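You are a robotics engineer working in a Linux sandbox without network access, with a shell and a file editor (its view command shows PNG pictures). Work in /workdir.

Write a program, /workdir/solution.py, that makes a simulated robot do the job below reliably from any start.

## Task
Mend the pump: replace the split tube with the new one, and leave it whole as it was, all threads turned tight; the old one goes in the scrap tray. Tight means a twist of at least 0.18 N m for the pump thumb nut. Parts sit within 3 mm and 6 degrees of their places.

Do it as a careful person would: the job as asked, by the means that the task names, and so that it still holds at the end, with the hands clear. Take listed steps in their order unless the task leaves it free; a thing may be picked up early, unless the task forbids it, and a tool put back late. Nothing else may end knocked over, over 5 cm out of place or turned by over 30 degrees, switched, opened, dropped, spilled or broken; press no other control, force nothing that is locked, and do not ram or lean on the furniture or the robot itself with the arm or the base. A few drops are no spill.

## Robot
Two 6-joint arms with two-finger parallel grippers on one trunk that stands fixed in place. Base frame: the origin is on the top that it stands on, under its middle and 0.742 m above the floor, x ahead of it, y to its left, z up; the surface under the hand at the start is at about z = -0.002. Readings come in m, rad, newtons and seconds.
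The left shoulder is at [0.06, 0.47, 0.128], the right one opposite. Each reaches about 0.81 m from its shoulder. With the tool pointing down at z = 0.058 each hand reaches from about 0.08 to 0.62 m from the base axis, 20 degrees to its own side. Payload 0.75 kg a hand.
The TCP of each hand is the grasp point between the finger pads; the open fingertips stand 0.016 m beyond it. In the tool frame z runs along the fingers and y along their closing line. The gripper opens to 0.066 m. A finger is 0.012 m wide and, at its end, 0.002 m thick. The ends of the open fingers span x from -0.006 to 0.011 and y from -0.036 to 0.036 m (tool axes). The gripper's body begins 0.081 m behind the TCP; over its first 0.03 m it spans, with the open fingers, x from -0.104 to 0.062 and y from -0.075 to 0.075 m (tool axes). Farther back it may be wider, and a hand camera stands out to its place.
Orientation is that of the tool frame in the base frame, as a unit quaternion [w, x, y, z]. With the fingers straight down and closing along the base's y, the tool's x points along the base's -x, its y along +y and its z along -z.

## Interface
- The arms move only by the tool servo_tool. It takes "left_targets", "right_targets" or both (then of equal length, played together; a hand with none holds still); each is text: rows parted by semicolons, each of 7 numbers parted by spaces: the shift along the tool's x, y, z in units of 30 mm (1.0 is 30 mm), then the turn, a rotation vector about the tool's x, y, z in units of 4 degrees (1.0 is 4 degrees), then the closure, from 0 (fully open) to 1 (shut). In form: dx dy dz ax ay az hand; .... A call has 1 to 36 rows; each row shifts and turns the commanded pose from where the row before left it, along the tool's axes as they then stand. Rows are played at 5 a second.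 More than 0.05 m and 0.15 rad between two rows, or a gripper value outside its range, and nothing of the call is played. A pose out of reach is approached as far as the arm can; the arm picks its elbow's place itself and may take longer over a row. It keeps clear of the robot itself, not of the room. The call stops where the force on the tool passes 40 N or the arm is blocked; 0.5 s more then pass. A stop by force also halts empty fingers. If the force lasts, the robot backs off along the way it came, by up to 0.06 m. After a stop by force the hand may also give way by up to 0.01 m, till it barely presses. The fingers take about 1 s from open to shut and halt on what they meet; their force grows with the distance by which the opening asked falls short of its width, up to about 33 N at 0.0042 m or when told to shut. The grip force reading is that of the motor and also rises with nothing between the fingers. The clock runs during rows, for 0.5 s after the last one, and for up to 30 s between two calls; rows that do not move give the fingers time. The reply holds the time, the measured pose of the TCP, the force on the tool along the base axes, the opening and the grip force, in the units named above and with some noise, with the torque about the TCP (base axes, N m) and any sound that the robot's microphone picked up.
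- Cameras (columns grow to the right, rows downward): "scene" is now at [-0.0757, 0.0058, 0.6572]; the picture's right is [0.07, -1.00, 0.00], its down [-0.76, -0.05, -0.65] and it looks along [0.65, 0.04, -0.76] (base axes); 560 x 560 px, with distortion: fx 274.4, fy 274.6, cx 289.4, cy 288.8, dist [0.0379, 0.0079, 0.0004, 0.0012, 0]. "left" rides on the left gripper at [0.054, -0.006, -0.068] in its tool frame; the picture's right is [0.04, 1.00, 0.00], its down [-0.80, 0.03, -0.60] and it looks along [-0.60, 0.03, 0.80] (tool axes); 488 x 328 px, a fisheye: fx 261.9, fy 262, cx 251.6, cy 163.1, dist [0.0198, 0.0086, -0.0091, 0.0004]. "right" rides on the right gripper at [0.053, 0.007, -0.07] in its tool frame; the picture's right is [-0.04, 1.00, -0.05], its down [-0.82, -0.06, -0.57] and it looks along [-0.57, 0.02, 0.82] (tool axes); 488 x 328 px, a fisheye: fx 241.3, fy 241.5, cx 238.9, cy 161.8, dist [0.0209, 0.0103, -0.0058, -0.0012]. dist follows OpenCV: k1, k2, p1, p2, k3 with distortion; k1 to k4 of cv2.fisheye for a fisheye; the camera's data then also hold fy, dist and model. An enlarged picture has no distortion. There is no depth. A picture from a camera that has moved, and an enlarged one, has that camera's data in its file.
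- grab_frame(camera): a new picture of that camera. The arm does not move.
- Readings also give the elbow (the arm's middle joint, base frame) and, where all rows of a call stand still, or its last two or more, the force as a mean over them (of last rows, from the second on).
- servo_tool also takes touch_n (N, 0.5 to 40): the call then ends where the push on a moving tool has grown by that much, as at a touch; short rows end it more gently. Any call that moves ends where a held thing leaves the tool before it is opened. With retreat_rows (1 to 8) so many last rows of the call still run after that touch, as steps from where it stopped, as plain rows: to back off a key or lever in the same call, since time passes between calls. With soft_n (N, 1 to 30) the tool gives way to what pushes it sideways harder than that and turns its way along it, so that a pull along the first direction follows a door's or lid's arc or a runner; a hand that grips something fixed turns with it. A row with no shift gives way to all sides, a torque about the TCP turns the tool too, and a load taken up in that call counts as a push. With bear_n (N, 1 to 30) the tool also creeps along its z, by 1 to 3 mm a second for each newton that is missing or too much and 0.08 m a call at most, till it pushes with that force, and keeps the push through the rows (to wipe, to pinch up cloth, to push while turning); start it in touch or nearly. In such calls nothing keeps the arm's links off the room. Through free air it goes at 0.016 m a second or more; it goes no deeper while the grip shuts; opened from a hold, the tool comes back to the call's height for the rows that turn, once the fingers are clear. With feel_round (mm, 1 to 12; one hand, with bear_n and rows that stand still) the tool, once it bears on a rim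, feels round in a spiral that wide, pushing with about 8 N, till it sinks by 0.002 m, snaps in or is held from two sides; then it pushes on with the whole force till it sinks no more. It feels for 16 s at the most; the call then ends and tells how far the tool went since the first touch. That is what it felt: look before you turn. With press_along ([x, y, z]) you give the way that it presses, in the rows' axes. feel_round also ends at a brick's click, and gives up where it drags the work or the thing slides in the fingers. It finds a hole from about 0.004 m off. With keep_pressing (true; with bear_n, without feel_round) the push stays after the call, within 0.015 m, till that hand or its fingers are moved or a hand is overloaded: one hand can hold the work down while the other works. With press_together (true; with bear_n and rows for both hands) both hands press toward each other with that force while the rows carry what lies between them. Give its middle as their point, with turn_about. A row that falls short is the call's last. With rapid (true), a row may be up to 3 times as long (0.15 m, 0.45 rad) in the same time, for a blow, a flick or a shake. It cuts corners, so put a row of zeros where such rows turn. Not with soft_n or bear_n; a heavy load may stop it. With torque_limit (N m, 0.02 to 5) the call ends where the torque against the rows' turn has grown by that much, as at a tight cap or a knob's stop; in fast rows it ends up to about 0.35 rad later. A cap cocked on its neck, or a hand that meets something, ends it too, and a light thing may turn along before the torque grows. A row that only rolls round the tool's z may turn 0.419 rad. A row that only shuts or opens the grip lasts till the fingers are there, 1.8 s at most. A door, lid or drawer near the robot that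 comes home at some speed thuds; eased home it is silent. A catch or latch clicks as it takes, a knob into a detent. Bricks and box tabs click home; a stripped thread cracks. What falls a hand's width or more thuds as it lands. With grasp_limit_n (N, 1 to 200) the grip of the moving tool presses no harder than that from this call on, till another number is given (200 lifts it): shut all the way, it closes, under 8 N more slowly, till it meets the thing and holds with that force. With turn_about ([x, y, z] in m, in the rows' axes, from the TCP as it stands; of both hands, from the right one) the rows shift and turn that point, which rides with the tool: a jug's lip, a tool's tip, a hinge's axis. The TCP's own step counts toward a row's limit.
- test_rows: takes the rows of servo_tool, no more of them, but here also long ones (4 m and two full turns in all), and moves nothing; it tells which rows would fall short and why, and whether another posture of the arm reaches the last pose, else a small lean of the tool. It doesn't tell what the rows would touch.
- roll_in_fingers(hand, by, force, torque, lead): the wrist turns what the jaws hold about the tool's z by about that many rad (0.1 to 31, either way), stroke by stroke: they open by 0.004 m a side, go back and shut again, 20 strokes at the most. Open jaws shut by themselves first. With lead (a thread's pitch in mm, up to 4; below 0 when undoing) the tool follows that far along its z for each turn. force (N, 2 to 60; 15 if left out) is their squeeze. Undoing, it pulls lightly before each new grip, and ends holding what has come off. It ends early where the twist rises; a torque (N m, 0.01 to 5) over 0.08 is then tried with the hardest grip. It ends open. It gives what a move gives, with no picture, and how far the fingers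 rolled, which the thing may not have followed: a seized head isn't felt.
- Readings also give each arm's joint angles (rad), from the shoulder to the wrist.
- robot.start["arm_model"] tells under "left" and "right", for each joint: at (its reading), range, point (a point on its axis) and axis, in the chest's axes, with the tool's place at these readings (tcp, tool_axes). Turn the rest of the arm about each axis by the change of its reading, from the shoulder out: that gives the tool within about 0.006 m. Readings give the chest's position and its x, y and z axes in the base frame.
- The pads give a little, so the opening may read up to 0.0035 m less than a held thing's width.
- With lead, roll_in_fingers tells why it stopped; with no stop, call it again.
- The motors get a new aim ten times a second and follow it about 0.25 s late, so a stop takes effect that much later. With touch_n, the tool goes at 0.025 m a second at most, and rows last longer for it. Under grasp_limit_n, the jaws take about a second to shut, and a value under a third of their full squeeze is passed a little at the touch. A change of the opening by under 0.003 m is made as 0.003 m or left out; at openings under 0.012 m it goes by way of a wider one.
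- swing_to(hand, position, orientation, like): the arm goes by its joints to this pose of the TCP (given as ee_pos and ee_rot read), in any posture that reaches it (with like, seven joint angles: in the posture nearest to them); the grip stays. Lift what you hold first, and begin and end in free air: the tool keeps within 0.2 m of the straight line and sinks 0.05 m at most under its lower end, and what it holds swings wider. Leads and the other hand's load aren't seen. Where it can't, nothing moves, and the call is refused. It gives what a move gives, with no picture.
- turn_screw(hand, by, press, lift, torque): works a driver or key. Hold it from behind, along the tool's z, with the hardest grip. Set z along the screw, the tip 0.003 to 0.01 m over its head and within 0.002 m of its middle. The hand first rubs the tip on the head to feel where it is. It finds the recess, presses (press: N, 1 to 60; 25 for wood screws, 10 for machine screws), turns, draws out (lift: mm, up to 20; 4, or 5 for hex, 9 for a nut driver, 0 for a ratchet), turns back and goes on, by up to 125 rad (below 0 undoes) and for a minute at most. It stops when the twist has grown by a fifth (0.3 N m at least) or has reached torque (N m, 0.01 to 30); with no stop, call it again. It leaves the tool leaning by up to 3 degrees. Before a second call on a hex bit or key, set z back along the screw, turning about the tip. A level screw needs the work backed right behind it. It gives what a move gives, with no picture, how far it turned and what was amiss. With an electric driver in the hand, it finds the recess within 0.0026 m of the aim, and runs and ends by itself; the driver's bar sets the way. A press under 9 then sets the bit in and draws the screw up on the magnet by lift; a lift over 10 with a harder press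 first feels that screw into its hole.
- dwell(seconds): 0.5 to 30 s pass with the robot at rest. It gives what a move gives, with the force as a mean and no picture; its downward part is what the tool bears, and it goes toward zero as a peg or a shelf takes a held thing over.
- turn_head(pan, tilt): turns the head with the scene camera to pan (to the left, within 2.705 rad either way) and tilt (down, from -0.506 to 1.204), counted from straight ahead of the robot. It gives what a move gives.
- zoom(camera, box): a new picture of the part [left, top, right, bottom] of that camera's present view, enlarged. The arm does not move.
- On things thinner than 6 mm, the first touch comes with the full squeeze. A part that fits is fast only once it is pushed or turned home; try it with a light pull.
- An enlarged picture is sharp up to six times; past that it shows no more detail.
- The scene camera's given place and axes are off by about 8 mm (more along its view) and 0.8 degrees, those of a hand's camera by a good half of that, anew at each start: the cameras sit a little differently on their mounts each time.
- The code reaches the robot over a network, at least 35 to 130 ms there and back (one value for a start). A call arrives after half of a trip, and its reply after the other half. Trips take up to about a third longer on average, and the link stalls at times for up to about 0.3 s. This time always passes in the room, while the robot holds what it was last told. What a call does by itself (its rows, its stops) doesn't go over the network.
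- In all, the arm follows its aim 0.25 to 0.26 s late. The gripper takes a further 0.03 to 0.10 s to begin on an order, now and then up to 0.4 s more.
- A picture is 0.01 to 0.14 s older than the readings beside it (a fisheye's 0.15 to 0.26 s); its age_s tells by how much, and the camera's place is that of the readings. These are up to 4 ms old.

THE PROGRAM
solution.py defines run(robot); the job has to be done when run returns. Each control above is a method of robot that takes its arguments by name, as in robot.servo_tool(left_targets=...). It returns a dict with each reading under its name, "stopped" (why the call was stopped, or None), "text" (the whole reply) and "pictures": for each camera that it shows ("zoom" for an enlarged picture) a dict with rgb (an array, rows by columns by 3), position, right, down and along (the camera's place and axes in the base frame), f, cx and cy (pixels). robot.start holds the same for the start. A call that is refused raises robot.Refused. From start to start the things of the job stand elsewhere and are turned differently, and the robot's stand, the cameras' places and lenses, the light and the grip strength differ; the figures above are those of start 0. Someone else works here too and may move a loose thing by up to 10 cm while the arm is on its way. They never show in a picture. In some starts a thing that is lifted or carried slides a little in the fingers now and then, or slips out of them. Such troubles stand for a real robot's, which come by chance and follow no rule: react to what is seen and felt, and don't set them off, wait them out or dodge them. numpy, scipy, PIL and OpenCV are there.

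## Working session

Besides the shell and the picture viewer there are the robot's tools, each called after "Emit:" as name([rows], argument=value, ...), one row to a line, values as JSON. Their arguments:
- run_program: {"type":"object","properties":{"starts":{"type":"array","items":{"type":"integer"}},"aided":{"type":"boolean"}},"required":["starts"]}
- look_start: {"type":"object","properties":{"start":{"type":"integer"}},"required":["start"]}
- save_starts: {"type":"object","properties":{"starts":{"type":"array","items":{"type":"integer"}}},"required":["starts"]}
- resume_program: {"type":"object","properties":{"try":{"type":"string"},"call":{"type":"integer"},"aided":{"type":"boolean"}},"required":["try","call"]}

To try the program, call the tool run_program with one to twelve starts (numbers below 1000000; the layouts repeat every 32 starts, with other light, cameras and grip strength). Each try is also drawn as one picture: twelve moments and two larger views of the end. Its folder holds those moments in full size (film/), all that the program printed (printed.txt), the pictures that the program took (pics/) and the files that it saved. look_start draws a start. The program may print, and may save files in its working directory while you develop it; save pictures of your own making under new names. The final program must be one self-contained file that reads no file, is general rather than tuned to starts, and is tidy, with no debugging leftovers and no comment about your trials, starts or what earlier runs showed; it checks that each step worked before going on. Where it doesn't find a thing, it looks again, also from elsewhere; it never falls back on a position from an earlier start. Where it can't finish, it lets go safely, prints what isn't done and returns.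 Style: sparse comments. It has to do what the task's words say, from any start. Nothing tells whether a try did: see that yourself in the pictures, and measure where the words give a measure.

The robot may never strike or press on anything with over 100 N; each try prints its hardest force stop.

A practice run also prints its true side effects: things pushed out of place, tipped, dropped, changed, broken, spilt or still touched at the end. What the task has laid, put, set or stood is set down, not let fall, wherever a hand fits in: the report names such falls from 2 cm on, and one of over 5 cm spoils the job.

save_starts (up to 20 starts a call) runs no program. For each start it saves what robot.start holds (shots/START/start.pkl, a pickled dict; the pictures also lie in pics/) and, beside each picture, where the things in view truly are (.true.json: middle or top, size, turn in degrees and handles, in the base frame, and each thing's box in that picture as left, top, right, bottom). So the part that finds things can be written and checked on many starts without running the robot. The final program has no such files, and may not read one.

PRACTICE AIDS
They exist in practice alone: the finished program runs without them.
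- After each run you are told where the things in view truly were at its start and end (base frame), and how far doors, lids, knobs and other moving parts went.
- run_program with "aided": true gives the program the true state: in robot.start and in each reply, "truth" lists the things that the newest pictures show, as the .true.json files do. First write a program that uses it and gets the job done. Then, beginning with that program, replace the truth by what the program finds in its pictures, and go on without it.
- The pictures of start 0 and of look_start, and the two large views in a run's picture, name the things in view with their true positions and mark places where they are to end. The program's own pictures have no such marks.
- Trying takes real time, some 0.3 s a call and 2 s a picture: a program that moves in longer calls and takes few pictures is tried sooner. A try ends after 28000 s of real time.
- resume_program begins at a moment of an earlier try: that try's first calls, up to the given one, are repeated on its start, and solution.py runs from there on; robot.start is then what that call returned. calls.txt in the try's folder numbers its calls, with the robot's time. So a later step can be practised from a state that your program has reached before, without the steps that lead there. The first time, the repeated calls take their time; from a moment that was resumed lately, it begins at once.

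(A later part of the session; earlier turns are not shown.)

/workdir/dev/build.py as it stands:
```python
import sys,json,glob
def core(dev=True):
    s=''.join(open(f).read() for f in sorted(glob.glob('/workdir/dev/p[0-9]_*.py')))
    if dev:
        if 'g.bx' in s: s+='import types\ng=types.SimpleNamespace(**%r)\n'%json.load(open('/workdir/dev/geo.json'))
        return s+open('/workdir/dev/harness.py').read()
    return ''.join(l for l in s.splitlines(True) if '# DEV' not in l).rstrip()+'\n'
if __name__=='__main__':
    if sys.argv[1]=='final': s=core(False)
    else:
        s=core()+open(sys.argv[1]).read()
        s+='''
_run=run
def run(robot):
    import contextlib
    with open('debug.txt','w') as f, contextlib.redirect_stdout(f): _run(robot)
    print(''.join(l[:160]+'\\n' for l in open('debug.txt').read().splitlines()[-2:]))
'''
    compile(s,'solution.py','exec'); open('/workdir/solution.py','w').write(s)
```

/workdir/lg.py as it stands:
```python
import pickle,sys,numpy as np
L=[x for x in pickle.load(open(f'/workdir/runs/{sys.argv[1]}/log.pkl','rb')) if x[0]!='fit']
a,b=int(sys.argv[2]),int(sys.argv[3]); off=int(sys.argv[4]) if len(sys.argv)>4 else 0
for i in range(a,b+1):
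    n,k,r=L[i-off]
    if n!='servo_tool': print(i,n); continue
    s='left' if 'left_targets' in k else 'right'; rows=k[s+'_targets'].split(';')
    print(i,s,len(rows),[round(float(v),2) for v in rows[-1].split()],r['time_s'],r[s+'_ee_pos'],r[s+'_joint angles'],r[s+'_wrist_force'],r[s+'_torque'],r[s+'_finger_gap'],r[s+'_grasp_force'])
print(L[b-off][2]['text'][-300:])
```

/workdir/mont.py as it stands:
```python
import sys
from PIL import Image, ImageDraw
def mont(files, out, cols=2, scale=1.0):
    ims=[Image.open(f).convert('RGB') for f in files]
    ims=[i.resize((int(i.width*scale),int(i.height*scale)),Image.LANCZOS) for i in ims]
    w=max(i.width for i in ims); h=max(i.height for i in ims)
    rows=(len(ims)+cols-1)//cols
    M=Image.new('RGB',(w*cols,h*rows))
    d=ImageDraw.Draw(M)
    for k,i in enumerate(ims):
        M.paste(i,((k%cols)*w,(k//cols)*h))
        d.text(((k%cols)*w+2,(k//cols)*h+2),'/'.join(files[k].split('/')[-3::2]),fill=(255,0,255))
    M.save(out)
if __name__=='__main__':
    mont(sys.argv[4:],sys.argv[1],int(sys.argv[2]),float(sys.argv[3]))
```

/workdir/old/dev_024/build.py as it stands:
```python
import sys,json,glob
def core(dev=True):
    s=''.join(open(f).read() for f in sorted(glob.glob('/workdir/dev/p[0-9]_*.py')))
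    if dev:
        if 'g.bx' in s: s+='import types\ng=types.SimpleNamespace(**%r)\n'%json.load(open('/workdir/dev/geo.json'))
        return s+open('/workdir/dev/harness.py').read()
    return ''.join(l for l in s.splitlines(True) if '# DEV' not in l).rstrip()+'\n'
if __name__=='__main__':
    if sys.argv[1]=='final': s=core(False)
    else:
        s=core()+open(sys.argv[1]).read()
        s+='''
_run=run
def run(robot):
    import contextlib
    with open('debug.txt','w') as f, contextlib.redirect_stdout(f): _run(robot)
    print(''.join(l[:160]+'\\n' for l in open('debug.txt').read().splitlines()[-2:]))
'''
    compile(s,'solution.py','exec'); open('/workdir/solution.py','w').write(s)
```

```bash
cd /workdir && cat d; W=190 ./d 025_start67 | grep -v -E '^\S*\s*(settle|lower)' | tail -90
```

```text
#!/bin/bash
# d run [grep]
grep -E "${2:-.}" /workdir/runs/$1/debug.txt | sed -E 's/ +/ /g; s/\[ /[/g; s/ \]/]/g; s/-0\.( |\])/0\1/g; s/([0-9])\.( |\])/\1\2/g' | cut -c1-${W:-190}
[880 1024s] fit 447 scene 0.22 cam [0 0 1.3 0 0 0] right nut 0.22 [-0.5 -0.2 0 0 0 1.6]
[880 1024s] fit 448 scene 0.26 cam [0 0 0.3 0 0 0] right nut 0.26 [0.4 0.7 0 0 0 -5]
[881 1024s] search right nut [110 140 4.4] [(0.13, 86), (0.13, 96), (0.13, 106)]
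[882 1024s] search right nut [110 0 4.4] [(0.16, 96), (0.13, 106), (0.13, 86)]
[883 1024s] fit 449 scene 0.04 cam [0 0 0.2 0 0 0] right nut 0.04 [5.2 6.7 0 0 0 -3]
[883 1024s] fit 450 scene 0.03 cam [0 0 0.2 0 0 0] right nut 0.03 [3.9 2.3 0 0 0 -0.7]
[884 1024s] search right nut [530 280 4.4] [(0.27, 106), (0.26, 96), (0.24, 86)]
[885 1024s] search right nut [530 -140 4.4] [(0.54, 96), (0.52, 86), (0.46, 106)]
[886 1024s] search right nut [110 280 4.4] [(0.16, 96), (0.15, 86), (0.14, 106)]
[887 1024s] fit 451 scene 0.04 cam [0 0 0 0 0 0] right nut 0.04 [-1.3 -1.5 0 0 0 0.5]
[887 1024s] fit 452 scene 0.06 cam [0 0 -0.5 0 0 0] right nut 0.06 [-1.6 -3.5 0 0 0 -1.1]
[888 1024s] search right nut [110 -140 4.4] [(0.11, 106), (0.1, 96), (0.09, 86)]
[889 1024s] search right nut [390 420 4.4] [(0.28, 96), (0.27, 86), (0.23, 106)]
[891 1024s] search right nut [390 -280 19.6] [(0.26, 96), (0.24, 106), (0.23, 86)]
[892 1024s] search right nut [250 420 4.4] [(0.23, 96), (0.22, 86), (0.21, 106)]
[893 1024s] fit 453 scene 0.04 cam [0 0 -0.4 0 0 0] right nut 0.04 [2.5 0.3 0 0 0 -3.5]
[893 1024s] fit 454 scene 0.03 cam [0 0 -0.4 0 0 0] right nut 0.03 [3 -0.4 0 0 0 -1.6]
[894 1024s] search right nut [250 -280 15.6] [(0.31, 106), (0.3, 96), (0.28, 86)]
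[895 1024s] fit 455 scene 0.07 cam [0 0 2 0 0 0] right nut 0.07 [-2.6 17.6 0 0 0 -2.5]
[895 1024s] fit 456 scene 0.05 cam [0 0 2.1 0 0 0] right nut 0.05 [2.8 16.9 0 0 0 2.3]
[896 1024s] fit 457 scene 0.02 cam [0 0 -0.3 0 0 0] right nut 0.02 [9.4 -10.1 0 0 0 0.1]
[896 1024s] fit 458 scene 0.03 cam [0 0 0 0 0 0] right nut 0.03 [8 -11.5 0 0 0 -0.7]
[897 1024s] search right nut [530 420 4.4] [(0.14, 86), (0.14, 106), (0.11, 96)]
[898 1024s] search right nut [530 -280 4.4] [(0.33, 86), (0.32, 96), (0.31, 106)]
[899 1024s] fit 459 scene 0.22 cam [0 0 1.7 0 0 0] right nut 0.22 [-2 8.4 0 0 0 -0.6]
[899 1024s] fit 460 scene 0.17 cam [0 0 1.9 0 0 0] right nut 0.17 [0.1 8.5 0 0 0 0.1]
[900 1024s] fit 461 scene 0.00 cam [0 0 0 0 0 0] right nut 0.00 [0 0 0 0 0 0]
[900 1024s] fit 462 scene 0.00 cam [0 0 0 0 0 0] right nut 0.00 [0 0 0 0 0 0]
[901 1024s] search right nut [110 420 4.4] [(0.16, 106), (0.15, 96), (0.12, 86)]
[902 1024s] fit 463 scene 0.05 cam [0 0 0 0 0 0] right nut 0.05 [-2.8 -1.1 0 0 0 -1.4]
[902 1024s] fit 464 scene 0.04 cam [0 0 -0.2 0 0 0] right nut 0.04 [-2.5 -3.1 0 0 0 -0.2]
[903 1024s] search right nut [110 -280 4.4] [(0.16, 96), (0.12, 86), (0.1, 106)]
[904 1024s] fit 465 scene 0.04 cam [0 0 -0.2 0 0 0] right nut 0.04 [-0.5 -2.2 0 0 0 2.9]
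[904 1024s] fit 466 scene 0.06 cam [0 0 -0.1 0 0 0] right nut 0.06 [-1.6 -1.6 0 0 0 5.2]
[905 1024s] search right nut [390 -420 4.4] [(0.3, 106), (0.27, 86), (0.26, 96)]
[907 1024s] fit 467 scene 0.00 cam [0 0 0 0 0 0] right nut 0.00 [0.2 -0.3 0 0 0 0]
[907 1024s] fit 468 scene 0.00 cam [0 0 0.7 0 0 0] right nut 0.00 [1.5 2.1 0 0 0 0]
[908 1024s] search right nut [250 -420 4.4] [(0.25, 106), (0.24, 86), (0.24, 96)]
[909 1024s] fit 469 scene 0.08 cam [0 0 -0.6 0 0 0] right nut 0.08 [-0.7 -4 0 0 0 0.9]
[909 1024s] fit 470 scene 0.09 cam [0 0 -0.7 0 0 0] right nut 0.09 [-2.3 -3.8 0 0 0 1.3]
[910 1024s] search right nut [530 -420 4.4] [(0.32, 106), (0.31, 96), (0.3, 86)]
[911 1024s] fit 471 scene 0.01 cam [0 0 2.4 0 0 0] right nut 0.01 [-1.7 15.7 0 0 0 0.3]
[911 1024s] fit 472 scene 0.00 cam [0 0 0 0 0 0] right nut 0.00 [0 0 0 0 0 0]
[912 1024s] search right nut [110 -420 4.4] [(0.16, 106), (0.16, 86), (0.15, 96)]
[913 1024s] fit 473 scene 0.05 cam [0 0 -0.1 0 0 0] right nut 0.05 [-1.1 -1.4 0 0 0 -1.8]
[913 1024s] fit 474 scene 0.06 cam [0 0 -0.6 0 0 0] right nut 0.06 [-3.5 -1.8 0 0 0 -2.1]
[914 1024s] fit 475 scene 0.05 cam [0 0 0.2 0 0 0] right nut 0.05 [-2.4 7.3 0 0 0 2]
[914 1024s] fit 476 scene 0.04 cam [0 0 -0.8 0 0 0] right nut 0.04 [-3.3 -6.9 0 0 0 -2.3]
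[916 1035s] search right nut [349.3 74.2 15.6] [(0.42, 106), (0.38, 96), (0.36, 86)]
[918 1037s] search right nut [390 140 15.6] [(0.21, 86), (0.2, 106), (0.16, 96)]
[919 1037s] fit 477 left 0.03 cam [0 0 0.1 0 0 0] right nut 0.03 [-8.4 11.7 0 0 0 -0.3]
[919 1037s] fit 478 left 0.04 cam [0 0 0.1 0 0 0] right nut 0.04 [-1.4 13.1 0 0 0 -0.6]
[920 1037s] fit 479 left 0.02 cam [0 0 0.2 0 0 0] right nut 0.02 [7.6 12.4 0 0 0 0.1]
[920 1037s] fit 480 left 0.02 cam [0 0 -0.1 0 0 0] right nut 0.02 [-10 2.8 0 0 0 4.3]
[923 1042s] search right nut [390 0 15.6] [(0.23, 86), (0.23, 96), (0.21, 106)]
[924 1042s] fit 481 right 0.03 cam [0 0 0.1 0 0 0] right nut 0.03 [-0.3 14 0 0 0 -0.1]
[924 1042s] fit 482 right 0.04 cam [0 0 0.1 0 0 0] right nut 0.04 [2.8 13.6 0 0 0 0.3]
[925 1042s] fit 483 right 0.01 cam [0 0 0 0 0 0] right nut 0.01 [3.6 4.6 0 0 0 -0.1]
[925 1042s] fit 484 right 0.00 cam [0 0 0 0 0 0] right nut 0.00 [0 0 0 0 0 0]
[928 1047s] search right nut [250 140 15.6] [(0.27, 106), (0.23, 86), (0.23, 96)]
[931 1052s] search right nut [250 0 15.6] [(0.59, 96), (0.57, 86), (0.54, 106)]
[935 1056s] search right nut [390 280 15.6] [(0.2, 106), (0.2, 86), (0.19, 96)]
[936 1056s] fit 485 left 0.03 cam [0 0 0.1 0 0 0] right nut 0.03 [-0.6 12.9 0 0 0 0.4]
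[936 1056s] fit 486 left 0.04 cam [0 0 0.1 0 0 0] right nut 0.04 [4.7 11.6 0 0 0 0]
[939 1059s] search right nut [390 -140 15.6] [(0.64, 96), (0.63, 86), (0.62, 106)]
[940 1059s] fit 487 right 0.14 cam [0 0 -0.3 0 0 0] right nut 0.14 [0.7 2.6 0 0 0 -0.4]
[940 1059s] fit 488 right 0.13 cam [0 0 0.2 0 0 0] right nut 0.13 [1.1 1.2 0 0 0 0.2]
[943 1063s] search right nut [250 280 15.6] [(0.17, 86), (0.16, 96), (0.13, 106)]
[944 1063s] fit 489 left 0.06 cam [0 0 0.1 0 0 0] right nut 0.06 [7.6 5.6 0 0 0 -4.2]
[944 1063s] fit 490 left 0.05 cam [0 0 0 0 0 0] right nut 0.05 [5.4 2.8 0 0 0 -3.5]
[947 1067s] search right nut [250 -140 15.6] [(0.4, 86), (0.38, 106), (0.35, 96)]
[948 1067s] fit 491 right 0.27 cam [0 0 0 0 0 0] right nut 0.27 [-0.7 -2.2 0 0 0 0.1]
[948 1067s] fit 492 right 0.18 cam [0 0 0 0 0 0] right nut 0.18 [-1.4 -1.4 0 0 0 2.5]
[951 1071s] search right nut [110 140 4.4] [(0.23, 96), (0.19, 106), (0.17, 86)]
[955 1076s] search right nut [110 -140 4.4] [(0.2, 86), (0.17, 96), (0.15, 106)]
[960 1080s] search right nut [390 420 4.4] [(0.2, 86), (0.18, 106), (0.16, 96)]
[962 1080s] fit 493 left 0.03 cam [0 0 0.1 0 0 0] right nut 0.03 [-0.1 6.2 0 0 0 0.7]
[962 1080s] fit 494 left 0.02 cam [0 0 0.1 0 0 0] right nut 0.02 [1.6 5.8 0 0 0 -0.1]
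[965 1084s] search right nut [390 -280 19.6] [(0.25, 96), (0.24, 106), (0.24, 86)]
[967 1086s] search right nut [250 -280 15.6] [(0.47, 86), (0.44, 106), (0.43, 96)]
[968 1086s] fit 495 right 0.02 cam [0 0 -0.3 0 0 0] right nut 0.02 [3.4 -17.6 0 0 0 -0.1]
[968 1086s] fit 496 right 0.03 cam [0 0 -0.3 0 0 0] right nut 0.03 [-1.4 -17.8 0 0 0 0.2]
[970 1088s] search right nut [390 -420 4.4] [(0.37, 86), (0.37, 96), (0.36, 106)]
[971 1088s] fit 497 right 0.23 cam [0 0 0.2 0 0 0] right nut 0.23 [-4.4 14 0 0 0 12]
[971 1088s] fit 498 right 0.21 cam [0 0 0.1 0 0 0] right nut 0.21 [0 11.7 0 0 0 -1.8]
Setback: the right nut was not found.
[971 1088s] CHECKPOINT trouble971
[971 1088s] CHECKPOINT s8
[973 1092s] GAVE UP
[973 1092s] real time 1680 cpu 78
```

```bash
cd /workdir && W=190 ./d 025_start72 | grep -v -E '(settle|lower)' | tail -50; ls runs/025_start72 runs/025_start67
```

```text
[273 439s] fit 136 scene 0.86 cam [0 0 0.2 -0.1 -0.1 0] left nut 0.86 [0.4 -0.1 0 0 0 0]
[274 439s] fit 137 scene 0.86 cam [-0.1 0 0.1 0 0 0] right nut 0.86 [-0.2 -0.3 0 0 0 0.2]
[275 439s] search new tube [272.9 140.3 14.6] [(0.75, 114), (0.54, 104), (0.51, 124), (0.37, 94), (0.35, -66), (0.35, -56)]
[276 439s] fit 138 scene 0.83 cam [0 0 0.2 0 0 0] new tube 0.83 [0 0 0 0 0 0]
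[276 439s] ERR pump [-2 0.1 6.5] yaw 0
[276 439s] ERR scrap tray [-1.3 2.6 5.8] yaw 180
[276 439s] ERR cover [2 -1.8 2] yaw 0
[276 439s] ERR left nut [1.3 -0.9 2.3] yaw -135
[276 439s] ERR right nut [2.5 2 1.2] yaw 166
[276 439s] ERR split tube [-1.8 4.7 6.7] yaw 0
[276 439s] ERR new tube [-1.1 -0.7 6.5] yaw 1
Setback: there is no room for the new tube.
[276 439s] CHECKPOINT trouble276
[277 439s] fit 139 scene 0.78 cam [0 0 -0.2 0 0 0] pump 0.78 [0 0 0 0 0 0]
[278 439s] fit 140 scene 0.66 cam [0 0 0.5 -0.2 0 0] scrap tray 0.66 [-0.1 0.1 0 0 0 0]
[278 439s] fit 141 scene 0.45 cam [0 0 1.2 0 0 0] scrap tray 0.45 [-1.6 0.8 0 0 0 -0.1]
[279 439s] fit 142 scene 0.79 cam [0 0 0 -0.1 0 0] cover 0.79 [0.1 0 0 0 0 0]
[280 439s] fit 143 scene 0.86 cam [0 0 0.2 -0.1 -0.1 0] left nut 0.86 [0.3 0 0 0 0 -0.1]
[281 439s] fit 144 scene 0.86 cam [0 0 0 0 0 0] right nut 0.86 [-0.1 -0.2 0 0 0 0]
[282 439s] search new tube [272.9 140.3 14.6] [(0.74, 114), (0.54, 104), (0.51, 124), (0.37, 94), (0.36, -66), (0.35, -56)]
[283 439s] fit 145 scene 0.84 cam [0 0 0.2 0 0 0] new tube 0.84 [0 0 0 0 0 0]
[283 439s] ERR pump [-2 0.1 6.5] yaw 0
[283 439s] ERR scrap tray [-1.3 2.7 5.8] yaw 180
[283 439s] ERR cover [2.1 -1.9 2] yaw 0
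[283 439s] ERR left nut [1.6 -0.8 2.3] yaw -135
[283 439s] ERR right nut [2.7 1.9 1.2] yaw 166
[283 439s] ERR split tube [-1.8 4.8 6.7] yaw 0
[283 439s] ERR new tube [-1.1 -0.7 6.5] yaw 1
Setback: there is no room for the new tube.
[283 439s] CHECKPOINT trouble283
[284 439s] fit 146 scene 0.78 cam [0 0 -0.2 0 0 0] pump 0.78 [0 0 0 0 0 0]
[285 439s] fit 147 scene 0.66 cam [0 0 0.5 -0.1 0 0] scrap tray 0.66 [-0.1 0 0 0 0 0]
[285 439s] fit 148 scene 0.45 cam [0 0 1.2 0 0 0] scrap tray 0.45 [-1.5 0.7 0 0 0 -0.1]
[286 439s] fit 149 scene 0.80 cam [0 0 0 -0.1 0 0] cover 0.80 [0 0 0 0 0 0]
[287 439s] fit 150 scene 0.86 cam [0 0 0.2 0 -0.1 0] left nut 0.86 [0.2 0 0 0 0 0]
[288 439s] fit 151 scene 0.88 cam [0 0 0 0 0 0] right nut 0.88 [0 -0.1 0 0 0 -0.1]
[289 439s] search new tube [272.9 140.3 14.6] [(0.74, 114), (0.54, 104), (0.51, 124), (0.37, 94), (0.35, -66), (0.35, -56)]
[290 439s] fit 152 scene 0.83 cam [0 0 0.2 0 0 0] new tube 0.83 [0 0 0 0 0 0]
[290 439s] ERR pump [-2 0.1 6.5] yaw 0
[290 439s] ERR scrap tray [-1.3 2.7 5.8] yaw 180
[290 439s] ERR cover [2.1 -1.9 2] yaw 0
[290 439s] ERR left nut [1.7 -0.7 2.3] yaw -135
[290 439s] ERR right nut [2.8 1.9 1.2] yaw 166
[290 439s] ERR split tube [-1.7 4.9 6.7] yaw 0
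[290 439s] ERR new tube [-1.1 -0.7 6.5] yaw 1
Setback: there is no room for the new tube.
[290 439s] CHECKPOINT trouble290
[290 439s] CHECKPOINT s5
[290 439s] GAVE UP
[290 439s] real time 659 cpu 32
runs/025_start67:
calls.txt
ck_on_left_nut.pkl
ck_over_cover.pkl
ck_over_left_nut.pkl
ck_over_new_tube.pkl
ck_s0.pkl
ck_s1.pkl
ck_s2.pkl
ck_s3.pkl
ck_s4.pkl
ck_s5.pkl
ck_s6.pkl
ck_s7.pkl
ck_s8.pkl
ck_trouble495.pkl
ck_trouble547.pkl
ck_trouble629.pkl
ck_trouble744.pkl
ck_trouble858.pkl
ck_trouble971.pkl
debug.txt
film
film.png
fits
log.pkl
pics
printed.txt
solution.py

runs/025_start72:
calls.txt
ck_s0.pkl
ck_s1.pkl
ck_s2.pkl
ck_s3.pkl
ck_s4.pkl
ck_s5.pkl
ck_trouble249.pkl
ck_trouble260.pkl
ck_trouble269.pkl
ck_trouble276.pkl
ck_trouble283.pkl
ck_trouble290.pkl
debug.txt
film
film.png
fits
log.pkl
pics
printed.txt
solution.py
```

```bash
cd /workdir && W=170 ./d 025_start67 | awk '/STEP put_on_nut right/{p=1} p' | head -75; python3 lg.py 025_start67 484 497 | cut -c1-260
```

```text
[485 815s] STEP put_on_nut right nut
[485 815s] plan right nut right cost 1.547 grasp 0 to [319 -92.7 90]
[488 822s] fit 198 right 0.95 cam [0 0 -0.3 0.1 -0.1 0] right nut 0.95 [-0.2 0.2 0 0 0 -0.1]
[490 825s] fit 199 right 0.95 cam [0 0 -0.1 0.1 -0.1 0] right nut 0.95 [0.3 0 0 0 0 0]
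[491 827s] settle [-5.3 -5.1 1.3 0 0.3 -0.3] [0.3 -16.7 29.7 4.2 -9.2 3.6]
[492 829s] settle [-1.3 -1.7 1.9 0.8 -0.7 -0.2] [-0.4 -19 27.3 3.8 -4.3 5.5]
[493 831s] settle [0.5 0.2 1.8 1.3 -1.1 0.2] [-0.5 -22.2 27.5 2.7 -7.8 1.7]
Setback: the grip missed the right nut.
[495 834s] CHECKPOINT trouble495
[498 839s] fit 200 scene 0.73 cam [0 0 -0.1 0 0 0] pump 0.73 [-0.5 0.5 0 0 0 0.2]
[499 839s] fit 201 scene 0.61 cam [-0.1 0.1 0.6 0.1 -0.2 0] scrap tray 0.61 [-0.9 0.8 0 0 0 0]
[499 839s] fit 202 scene 0.55 cam [0 0 -1.9 0 0 0] scrap tray 0.55 [2.6 -4.7 0 0 0 0.1]
[500 839s] search right nut [323.2 -154.6 15.6] [(0.73, 92), (0.72, 102), (0.7, 82)]
[501 839s] fit 203 scene 0.27 cam [0 0 1.5 0 0 0] right nut 0.27 [-0.2 -0.1 0 0 0 3.6]
[501 839s] fit 204 scene 0.24 cam [0 0 0.4 0 0 0] right nut 0.24 [0.3 0.1 0 0 0 -1]
[502 839s] search right nut [390 -140 15.6] [(0.72, 102), (0.7, 92), (0.68, 82)]
[503 839s] fit 205 scene 0.26 cam [0 0 1.8 0 0 0] right nut 0.26 [-0.9 -0.3 0 0 0 -5.1]
[503 839s] fit 206 scene 0.23 cam [0 0 0.8 0 0 0] right nut 0.23 [-0.8 0.6 0 0 0 2.2]
[504 839s] search right nut [250 -140 15.6] [(0.67, 82), (0.66, 102), (0.65, 92)]
[505 839s] fit 207 scene 0.21 cam [0 0 0.6 0 0 0] right nut 0.21 [0.2 0 0 0 0 -3.5]
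[505 839s] fit 208 scene 0.26 cam [0 0 -0.2 0 0 0] right nut 0.26 [0.4 1 0 0 0 -0.2]
[506 839s] search right nut [390 -280 19.6] [(0.27, 92), (0.26, 102), (0.22, 82)]
[507 839s] search right nut [250 -280 15.6] [(0.31, 102), (0.31, 82), (0.28, 92)]
[508 839s] fit 209 scene 0.07 cam [0 0 2 0 0 0] right nut 0.07 [-4.2 16.3 0 0 0 -3.5]
[508 839s] fit 210 scene 0.05 cam [0 0 2.1 0 0 0] right nut 0.05 [1 17.4 0 0 0 0.3]
[509 839s] fit 211 scene 0.08 cam [0 0 0.9 0 0 0] right nut 0.08 [-1.4 6.4 0 0 0 3.1]
[509 839s] fit 212 scene 0.09 cam [0 0 1.1 0 0 0] right nut 0.09 [0.1 6.7 0 0 0 -3.9]
[510 839s] fit 213 scene 0.03 cam [0 0 -1 0 0 0] right nut 0.03 [8.3 -12 0 0 0 -0.9]
[510 839s] fit 214 scene 0.03 cam [0 0 0.4 0 0 0] right nut 0.03 [10.1 -10 0 0 0 -0.7]
[511 839s] search right nut [390 0 15.6] [(0.72, 102), (0.71, 82), (0.71, 92)]
[512 839s] search right nut [250 0 15.6] [(0.75, 102), (0.75, 92), (0.73, 82)]
[513 839s] search right nut [530 -140 4.4] [(0.55, 92), (0.5, 102), (0.48, 82)]
[514 839s] search right nut [110 -140 4.4] [(0.11, 92), (0.08, 102), (0.08, 82)]
[515 839s] search right nut [530 -280 4.4] [(0.33, 82), (0.32, 92), (0.32, 102)]
[516 839s] fit 215 scene 0.20 cam [0 0 2.2 0 0 0] right nut 0.20 [-2.4 9.9 0 0 0 3.3]
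[516 839s] fit 216 scene 0.23 cam [0 0 2.5 0 0 0] right nut 0.23 [0.6 10.7 0 0 0 -7.8]
[517 839s] search right nut [110 -280 4.4] [(0.16, 92), (0.12, 102), (0.11, 82)]
[518 839s] fit 217 scene 0.07 cam [0 0 -0.1 0 0 0] right nut 0.07 [0.1 -0.2 0 0 0 -2.2]
[518 839s] fit 218 scene 0.04 cam [0 0 1 0 0 0] right nut 0.04 [3.5 7.3 0 0 0 -1.6]
[519 839s] search right nut [530 0 4.4] [(0.51, 82), (0.48, 92), (0.45, 102)]
[520 839s] search right nut [110 0 4.4] [(0.15, 82), (0.14, 102), (0.13, 92)]
[521 839s] search right nut [390 -420 4.4] [(0.27, 102), (0.26, 92), (0.25, 82)]
[523 839s] fit 219 scene 0.00 cam [0 0 0 0 0 0] right nut 0.00 [0 0 0 0 0 0]
[523 839s] fit 220 scene 0.00 cam [0 0 0.5 0 0 0] right nut 0.00 [0.9 1.6 0 0 0 0]
[524 839s] search right nut [250 -420 4.4] [(0.26, 102), (0.24, 82), (0.23, 92)]
[525 839s] fit 221 scene 0.06 cam [0 0 -0.4 0 0 0] right nut 0.06 [0.1 -3.8 0 0 0 0.3]
[525 839s] fit 222 scene 0.07 cam [0 0 -0.5 0 0 0] right nut 0.07 [-1.5 -3.9 0 0 0 1.3]
[526 839s] search right nut [390 140 15.6] [(0.21, 102), (0.17, 92), (0.17, 82)]
[527 839s] fit 223 scene 0.05 cam [0 0 2.3 0 0 0] right nut 0.05 [7.1 10.1 0 0 0 -0.4]
[527 839s] fit 224 scene 0.05 cam [0 0 2.6 0 0 0] right nut 0.05 [-3.8 12.5 0 0 0 0.2]
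[528 839s] search right nut [250 140 15.6] [(0.19, 82), (0.17, 102), (0.16, 92)]
[529 839s] fit 225 scene 0.04 cam [0 0 0.3 0 0 0] right nut 0.04 [-2.4 -0.1 0 0 0 -1]
[529 839s] fit 226 scene 0.03 cam [0 0 -0.7 0 0 0] right nut 0.03 [9.8 0.2 0 0 0 -0.3]
[530 839s] search right nut [530 -420 4.4] [(0.34, 102), (0.34, 82), (0.32, 92)]
[531 839s] fit 227 scene 0.00 cam [0 0 0 0 0 0] right nut 0.00 [0 0 0 0 0 0]
[531 839s] fit 228 scene 0.00 cam [0 0 0 0 0 0] right nut 0.00 [0 0 0 0 0 0]
[532 839s] search right nut [110 -420 4.4] [(0.18, 102), (0.16, 92), (0.15, 82)]
[533 839s] fit 229 scene 0.04 cam [0 0 0 0 0 0] right nut 0.04 [-0.3 -2.6 0 0 0 0.6]
[533 839s] fit 230 scene 0.07 cam [0 0 -0.7 0 0 0] right nut 0.07 [-3.7 -4.9 0 0 0 1.6]
[534 839s] search right nut [530 140 4.4] [(0.45, 92), (0.37, 102), (0.37, 82)]
[535 839s] search right nut [110 140 4.4] [(0.14, 92), (0.12, 102), (0.12, 82)]
[536 839s] search right nut [390 280 15.6] [(0.19, 102), (0.18, 92), (0.17, 82)]
[537 839s] fit 231 scene 0.04 cam [0 0 0.7 0 0 0] right nut 0.04 [19.4 9.5 0 0 0 0.2]
[537 839s] fit 232 scene 0.03 cam [0 0 1.1 0 0 0] right nut 0.03 [17.3 5.2 0 0 0 -0.1]
[538 839s] fit 233 scene 0.03 cam [0 0 -1.6 0 0 0] right nut 0.03 [5.1 -4.1 0 0 0 -0.1]
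[538 839s] fit 234 scene 0.02 cam [0 0 -0.9 0 0 0] right nut 0.02 [3.5 -2.3 0 0 0 -0.6]
[539 839s] search right nut [250 280 15.6] [(0.2, 82), (0.2, 92), (0.16, 102)]
[540 839s] fit 235 scene 0.04 cam [0 0 0.6 0 0 0] right nut 0.04 [-7.5 -2.1 0 0 0 0.9]
[540 839s] fit 236 scene 0.03 cam [0 0 0.4 0 0 0] right nut 0.03 [-6.1 -0.7 0 0 0 -0.1]
[541 839s] fit 237 scene 0.02 cam [0 0 0 0 0 0] right nut 0.02 [2.6 1.2 0 0 0 -0.5]
[541 839s] fit 238 scene 0.02 cam [0 0 -0.3 0 0 0] right nut 0.02 [2.4 -0.7 0 0 0 0]
[542 839s] search right nut [530 280 4.4] [(0.26, 102), (0.25, 92), (0.24, 82)]
[543 839s] search right nut [110 280 4.4] [(0.17, 82), (0.16, 92), (0.13, 102)]
[544 839s] fit 239 scene 0.03 cam [0 0 -0.4 0 0 0] right nut 0.03 [7.9 5.2 0 0 0 -0.5]
[544 839s] fit 240 scene 0.03 cam [0 0 -0.4 0 0 0] right nut 0.03 [7.2 2.2 0 0 0 0.1]
484 left 4 [0.0, 0.0, -0.21, 0.0, 0.0, 0.0, 0.39] 815.0 [0.3092, 0.024, 0.1346] [1.066, 0.609, 0.0, 0.981, -0.014, 1.599, 0.206] [0.1, 1.6, -4.0] [-0.12, 0.04, 0.01] 0.0402 0.0
485 zoom
486 left 12 [0.0, 0.0, 0.0, 0.0, 0.0, 0.0, 0.39] 818.4 [0.2604, 0.3468, 0.2197] [0.546, -0.38, 0.0, 1.983, 0.005, 1.581, -0.007] [5.7, -4.1, 3.8] [-0.06, -0.06, 0.09] 0.0402 0.0
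487 right 14 [0.0, 0.0, 0.0, 0.0, 0.0, 0.0, 0.39] 821.8 [0.3253, -0.15, 0.0724] [0.874, 0.276, 0.0, 1.737, 0.007, 1.101, -0.838] [1.7, 1.8, 3.9] [-0.03, 0.1, -0.1] 0.0406 0.1
488 zoom
489 right 11 [-0.0, -0.04, -0.0, 0.08, -0.0, -0.09, 0.39] 824.7 [0.3244, -0.1482, 0.0481] [0.883, 0.316, 0.0, 1.766, -0.002, 1.035, -0.827] [2.2, 0.1, 3.4] [-0.06, 0.06, 0.03] 0.0406 0.0
490 zoom
491 right 10 [-0.0, -0.03, -0.0, 0.07, -0.0, -0.09, 0.39] 827.4 [0.3227, -0.1471, 0.029] [0.888, 0.349, 0.0, 1.787, -0.002, 0.984, -0.829] [-0.3, -0.3, 2.5] [-0.02, 0.06, 0.0] 0.0406 0.2
492 right 6 [-0.0, -0.03, -0.0, 0.07, -0.0, -0.09, 0.39] 829.1 [0.3189, -0.1503, 0.0284] [0.888, 0.349, 0.0, 1.789, 0.002, 1.004, -0.829] [2.2, 2.3, 1.6] [-0.03, 0.04, 0.01] 0.0406 0.1
493 right 6 [-0.0, -0.03, -0.0, 0.07, -0.0, -0.09, 0.39] 830.9 [0.3173, -0.152, 0.0285] [0.888, 0.349, 0.0, 1.789, 0.003, 1.016, -0.822] [1.0, 1.9, 0.7] [-0.05, 0.0, 0.0] 0.0406 0.0
494 right 6 [-0.0, -0.03, -0.0, 0.07, -0.0, -0.09, 0.39] 832.7 [0.318, -0.1513, 0.0285] [0.888, 0.349, 0.0, 1.789, 0.003, 1.011, -0.831] [2.9, 2.6, -0.1] [0.0, -0.1, 0.07] 0.0406 0.1
495 right 3 [0.0, 0.0, 0.0, 0.0, 0.0, 0.0, 1.0] 834.2 [0.3179, -0.1513, 0.0285] [0.888, 0.349, 0.0, 1.789, 0.003, 1.011, -0.831] [2.5, 4.3, 0.7] [0.1, -0.01, 0.13] 0.0138 33.5
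496 right 3 [0.0, 0.0, 0.0, 0.0, 0.0, 0.0, 0.64] 836.0 [0.3175, -0.1516, 0.0285] [0.888, 0.349, 0.0, 1.789, 0.003, 1.014, -0.831] [-1.9, -1.9, -1.1] [0.11, -0.03, -0.05] 0.0237 0.0
497 right 14 [0.0, 0.0, 0.0, 0.0, 0.0, 0.0, 0.64] 839.4 [0.2712, -0.3309, 0.2157] [0.578, -0.349, 0.0, 1.969, 0.005, 1.522, -0.017] [5.1, 4.0, 3.1] [0.09, -0.02, 0.13] 0.0237 0.2
ght_joint angles: [0.578, -0.349, 0.0, 1.969, 0.005, 1.522, -0.017]
right_elbow: [0.0213, -0.4951, 0.43]
right joints allow a turn about the tool's z of: [2.967, -2.967]
chest position: [0.0, -0.0, 0.128]
chest axes: [[1.0, 0.0, 0.0], [0.0, 1.0, 0.0], [0.0, 0.0, 1.0]]
head pan, tilt: [-0.234, 0.827]
```

View /workdir/runs/025_start67/film.png

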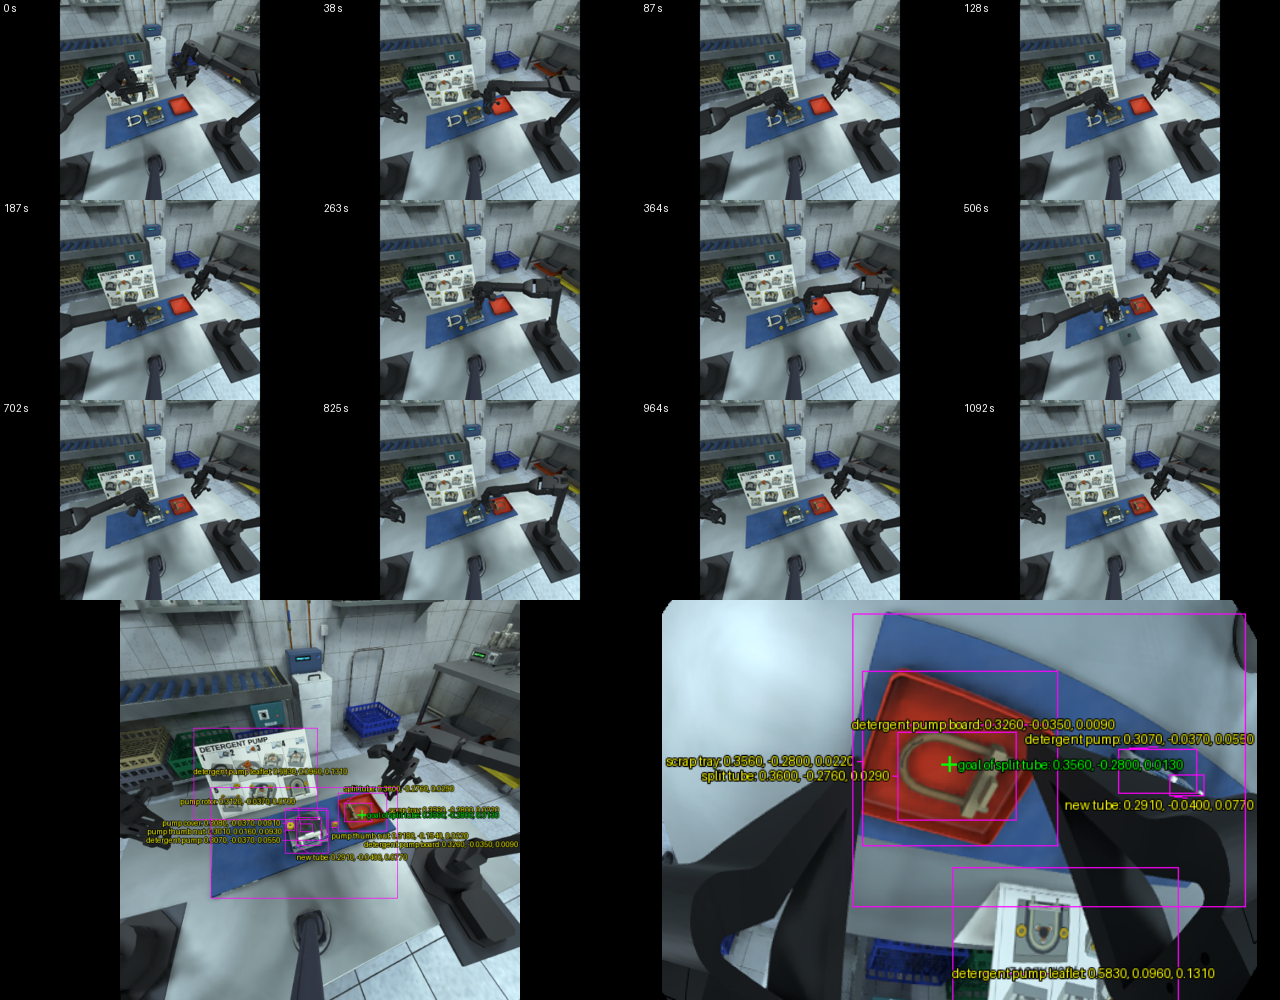

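```bash
cd /workdir && cat sh.py; cat dev/lib.py | head -60; python3 - <<'E'
import pickle
L=pickle.load(open('runs/025_start67/log.pkl','rb'))
print(type(L),len(L))
for i in range(486,499):
    e=L[i]
    print(i,type(e), [type(x) for x in e] if isinstance(e,(tuple,list)) else list(e.keys())[:5])
E
```

```text
import pickle,numpy as np,sys
def show(run,a,b,off=0):
    L=[x for x in pickle.load(open(f'/workdir/runs/{run}/log.pkl','rb')) if x[0]!='fit']
    for i in range(a,b+1):
        n,k,r=L[i-off]
        if n!='servo_tool': continue
        s='left' if 'left_targets' in k else 'right'; rows=k[s+'_targets'].split(';')
        tcp=np.array(r[s+'_ee_pos']); nuts=[t for t in r.get('truth',[]) if t['name']=='pump thumb nut']
        t=min(nuts,key=lambda t:np.linalg.norm(tcp-t['centre'])) if nuts else None
        print(i,len(rows),r['time_s'],'q6 %.2f'%r[s+'_joint angles'][6],'Tz %.2f'%r[s+'_torque'][2],'gap %.1f'%(r[s+'_finger_gap']*1e3),r[s+'_grasp_force'],np.round(tcp*1e3,1),t and (t['centre'],t['yaw'],t['tilt']))
show(sys.argv[1],*map(int,sys.argv[2:]))
import sys; sys.path.insert(0,'/workdir/dev')
import build as _b
exec(_b.core())
import json,glob
def fits_of(run):
    L=pickle.load(open(f'/workdir/runs/{run}/log.pkl','rb')); out=[]
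    for n,k,r in L:
        if n=='zoom': last=r['pictures']['zoom']
        if n=='fit': out.append(dict(k,pic=last,run=run))
    return out
PLANS={'pump':lambda:pump_plan()+board_plan(),'cover':lambda:cover_plan(),'left nut':lambda:nut_plan(),'right nut':lambda:nut_plan(),'split tube':lambda:tube_plan(TAN,BROWN),'new tube':lambda:tube_plan(WHITE,CREAM),'scrap tray':lambda:tray_plan()}
def sheet(ims,cols,path='/tmp/m.png',size=None):
    if size: ims=[cv2.resize(i,(size,size*i.shape[0]//i.shape[1]),interpolation=cv2.INTER_AREA) for i in ims]
    while len(ims)%cols: ims.append(ims[0]*0)
    cv2.imwrite(path,np.vstack([np.hstack(ims[i:i+cols]) for i in range(0,len(ims),cols)]))
def shot_truth(s):
    f=glob.glob(f'/workdir/shots/{s}/pics/*scene.true.json'); T=json.load(open(f[0])); T=T if isinstance(T,list) else T.get('things',T)
    d={}
    for t in T:
        if 'centre' in t: d.setdefault(t['name'],t)
    return d
<class 'list'> 1472
486 <class 'tuple'> [<class 'str'>, <class 'dict'>, <class 'dict'>]
487 <class 'tuple'> [<class 'str'>, <class 'dict'>, <class 'dict'>]
488 <class 'tuple'> [<class 'str'>, <class 'dict'>, <class 'dict'>]
489 <class 'tuple'> [<class 'str'>, <class 'dict'>, <class 'dict'>]
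490 <class 'tuple'> [<class 'str'>, <class 'dict'>, <class 'dict'>]
491 <class 'tuple'> [<class 'str'>, <class 'dict'>, <class 'dict'>]
492 <class 'tuple'> [<class 'str'>, <class 'dict'>, <class 'dict'>]
493 <class 'tuple'> [<class 'str'>, <class 'dict'>, <class 'dict'>]
494 <class 'tuple'> [<class 'str'>, <class 'dict'>, <class 'dict'>]
495 <class 'tuple'> [<class 'str'>, <class 'dict'>, <class 'dict'>]
496 <class 'tuple'> [<class 'str'>, <class 'dict'>, <class 'dict'>]
497 <class 'tuple'> [<class 'str'>, <class 'dict'>, <class 'dict'>]
498 <class 'tuple'> [<class 'str'>, <class 'dict'>, <class 'dict'>]
```

```bash
cd /workdir && python3 mont.py /tmp/m.png 3 0.7 runs/025_start67/fits/198.jpg runs/025_start67/fits/199.jpg runs/025_start67/fits/203.jpg; ls runs/025_start67/pics | sed -n '150,170p'
```

```text
206_zoom.png
211_zoom.json
211_zoom.png
213_zoom.json
213_zoom.png
217_zoom.json
217_zoom.png
221_zoom.json
221_zoom.png
226_zoom.json
226_zoom.png
228_zoom.json
228_zoom.png
242_zoom.json
242_zoom.png
244_zoom.json
244_zoom.png
246_zoom.json
246_zoom.png
252_zoom.json
252_zoom.png
```

```bash
cd /workdir && python3 sh.py 025_start67 486 498; W=170 ./d 025_start67 'took|calibrated|touched'; grep -h "took .*nut" runs/02[345]_*/debug.txt | sed -E 's/ +/ /g' | awk '{print}' | cut -c1-110 | shuf -n 30 --random-source=solution.py
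```

```text
486 12 818.4 q6 -0.01 Tz 0.09 gap 40.2 0.0 [260.4 346.8 219.7] ([0.301, 0.016, 0.093], -14.0, 0)
487 14 821.8 q6 -0.84 Tz -0.10 gap 40.6 0.1 [ 325.3 -150.    72.4] ([0.318, -0.154, 0.017], 22.0, 0)
489 11 824.7 q6 -0.83 Tz 0.03 gap 40.6 0.0 [ 324.4 -148.2   48.1] ([0.318, -0.154, 0.017], 22.0, 0)
491 10 827.4 q6 -0.83 Tz 0.00 gap 40.6 0.2 [ 322.7 -147.1   29. ] ([0.312, -0.154, 0.022], 98.0, 90)
492 6 829.1 q6 -0.83 Tz 0.01 gap 40.6 0.1 [ 318.9 -150.3   28.4] ([0.312, -0.154, 0.022], 98.0, 90)
493 6 830.9 q6 -0.82 Tz 0.00 gap 40.6 0.0 [ 317.3 -152.    28.5] ([0.312, -0.154, 0.022], 98.0, 90)
494 6 832.7 q6 -0.83 Tz 0.07 gap 40.6 0.1 [ 318.  -151.3   28.5] ([0.312, -0.154, 0.022], 98.0, 90)
495 3 834.2 q6 -0.83 Tz 0.13 gap 13.8 33.5 [ 317.9 -151.3   28.5] ([0.318, -0.153, 0.023], 95.0, 89)
496 3 836.0 q6 -0.83 Tz -0.05 gap 23.7 0.0 [ 317.5 -151.6   28.5] ([0.318, -0.154, 0.022], 98.0, 90)
497 14 839.4 q6 -0.02 Tz 0.13 gap 23.7 0.2 [ 271.2 -330.9  215.7] ([0.318, -0.154, 0.022], 98.0, 90)
[6 5s] calibrated 1.030 [0 0 0 0 0 0] [0 0 0 0 0 0] [320.1 -34.4 63.2] res [0.3]
[9 10s] calibrated 1.024 [0 -0.1 -0.1 0 -2.4 0.9] [0 0 0 0 0 0] [319.2 -35.4 67.3] res [0.3 0.1]
[11 13s] calibrated 1.017 [0 -0.1 -0.2 -0.1 -2.3 0.9] [0 0 0 0 0 0] [318.6 -35 69.2] res [0.2 0.7 0.7]
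[13 17s] calibrated 1.013 [0.1 -0.1 -0.2 -0.1 -2.3 1] [0 0 0 0 0 0] [317.9 -35.3 70] res [0.2 0.8 0.7 0.4]
[15 20s] calibrated 1.018 [-0.1 0.2 -0.5 0 -2.4 0.8] [0 0 0 0 0 0] [320 -36.1 67.3] res [0.2 0.5 1 0.4 0.7]
[19 26s] calibrated 1.019 [0.5 0.3 -0.4 0 -2.6 0.9] [-0.9 0.1 -0.3 -0.1 0.1 0] [315.1 -39.4 65.5] res [0.5 0.5 1.2 0.3 0.7 0.2]
[21 29s] calibrated 1.019 [0.5 0.3 -0.4 0 -2.6 0.9] [-0.8 0.1 -0.2 -0.3 0.1 0.3] [314.8 -39.6 65.3] res [0.5 0.5 1.3 0.4 0.7 0.6 0.7]
[23 34s] calibrated 1.018 [0.5 0.4 -0.4 0 -2.6 0.9] [-0.9 0.1 -0.2 -0.1 0.2 0.2] [314.7 -39.6 65.6] res [0.5 0.5 1.1 0.3 0.7 0.4 0.9 1.1]
[25 38s] calibrated 1.018 [0.6 0.3 -0.5 0 -2.5 0.9] [-0.7 0 -0.3 -0.2 0.3 0.5] [313.5 -39.7 66.5] res [0.5 0.5 1.1 0.4 0.7 0.5 1 1.3 0.3]
[38 56s] took left nut 0.025 32.400 [0.2 0 0.2 0.1 -0.1 -0.1]
[109 192s] touched left nut [0.8 -3.7 -3.6]
[123 214s] took right nut 0.025 33.500 [0.6 0.4 0.7 0.3 -0.7 0]
[201 359s] touched right nut [3.2 5.3 -3.9]
[213 376s] took cover 0.022 32.800 [-1.1 -0.7 0.9 0.2 0 0]
[228 394s] touched cover [5.3 3.4 -3]
[240 411s] took split tube 0.005 33.500 [-0.5 -0.6 1.3 0.4 0.4 -0.2]
[253 424s] touched split tube [3.9 6.3 0.2]
[266 446s] took new tube 0.005 32.800 [-0.6 0.2 -1.2 0.3 -0.1 -0.2]
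[327 524s] took cover 0.022 33.300 [-0.6 1 0.5 0.5 0.2 -0.2]
[382 597s] took left nut 0.025 32.800 [0.4 -1 0.3 0 0 0]
[128 221s] took right nut 0.025 33.100 [ 0. -0. 0.7 -0.1 -0.4 0.2]
[44 59s] took left nut 0.026 33.100 [ 0.1 -0.6 2. -0.6 0.1 0.1]
[397 633s] took left nut 0.025 32.900 [0.8 0.4 3. 0.4 1.3 0.2]
[346 524s] took left nut 0.026 32.000 [-0.8 -0.2 -0.3 -0.3 0.6 -0.3]
[349 535s] took left nut 0.025 33.300 [ 0. 0.9 -0.1 -0.7 -0.5 -0.1]
[421 625s] took left nut 0.025 33.100 [-0.4 -1.3 0.9 -0.1 0.4 0.1]
[119 196s] took right nut 0.026 32.500 [ 0. 0.7 0.4 0.3 -0. -0.1]
[441 750s] took right nut 0.025 33.300 [-1.3 -0.4 1. 0.3 -0.4 -0.1]
[123 214s] took right nut 0.025 33.500 [ 0.6 0.4 0.7 0.3 -0.7 -0. ]
[489 809s] took right nut 0.026 32.700 [-1.6 -0.5 0.2 0.3 -0.6 -0.1]
[432 744s] took right nut 0.025 33.100 [-0.6 -0.4 1.5 0.3 -0.7 -0.3]
[39 59s] took left nut 0.025 30.800 [-0.5 -0.6 1.8 0. -0.3 0.1]
[39 58s] took left nut 0.025 32.800 [ 0.4 0.6 3.1 0.5 -0.3 -0. ]
[544 920s] took right nut 0.025 31.800 [-0.4 -0.2 -0.4 0. -0.2 -0.2]
[464 796s] took right nut 0.026 32.100 [-0.8 -0.4 0.8 0.8 -0.6 -0.1]
[381 588s] took left nut 0.025 30.800 [ 1. 0.4 1.2 0.6 0.1 -0.2]
[125 221s] took right nut 0.025 33.200 [ 0.1 -0.3 -0.1 -0. -0.3 0. ]
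[494 804s] took right nut 0.025 32.900 [-1.7 0.3 1.2 0.7 -0.4 -0.1]
[116 194s] took right nut 0.026 33.500 [ 0.7 1.1 1.3 0.3 -0.2 -0.2]
[40 55s] took left nut 0.025 33.100 [-0.1 0.1 0.3 0. 0.4 0.4]
[415 653s] took left nut 0.025 32.900 [ 0.4 -0.6 0.9 -0.4 -0.1 0.1]
[132 238s] took right nut 0.025 32.800 [-0.4 -1.2 1.3 0.1 0.3 -0.2]
[111 187s] took right nut 0.025 33.200 [-0.4 -0.5 -0.5 0.4 0.6 -0.1]
[122 213s] took right nut 0.025 32.600 [-0.6 -0.6 0.1 -0. 0.1 -0.1]
[395 605s] took left nut 0.025 33.200 [ 0.3 -1. 0.6 0.2 -0.6 0.2]
[152 263s] took right nut 0.025 31.600 [-0.2 -0.1 -0.4 0.2 0.2 0.1]
[130 221s] took right nut 0.026 30.100 [-0.2 0.4 -0.1 -0. -0.4 0.2]
[421 644s] took left nut 0.025 32.100 [-0.4 0.3 0.6 0.6 0.5 -0. ]
[555 940s] took right nut 0.025 33.400 [-0.1 0.6 1.6 -0.3 -0.8 -0.1]
[128 221s] took right nut 0.025 32.900 [-0.1 -0. 0.4 0.2 0.3 -0.3]
```

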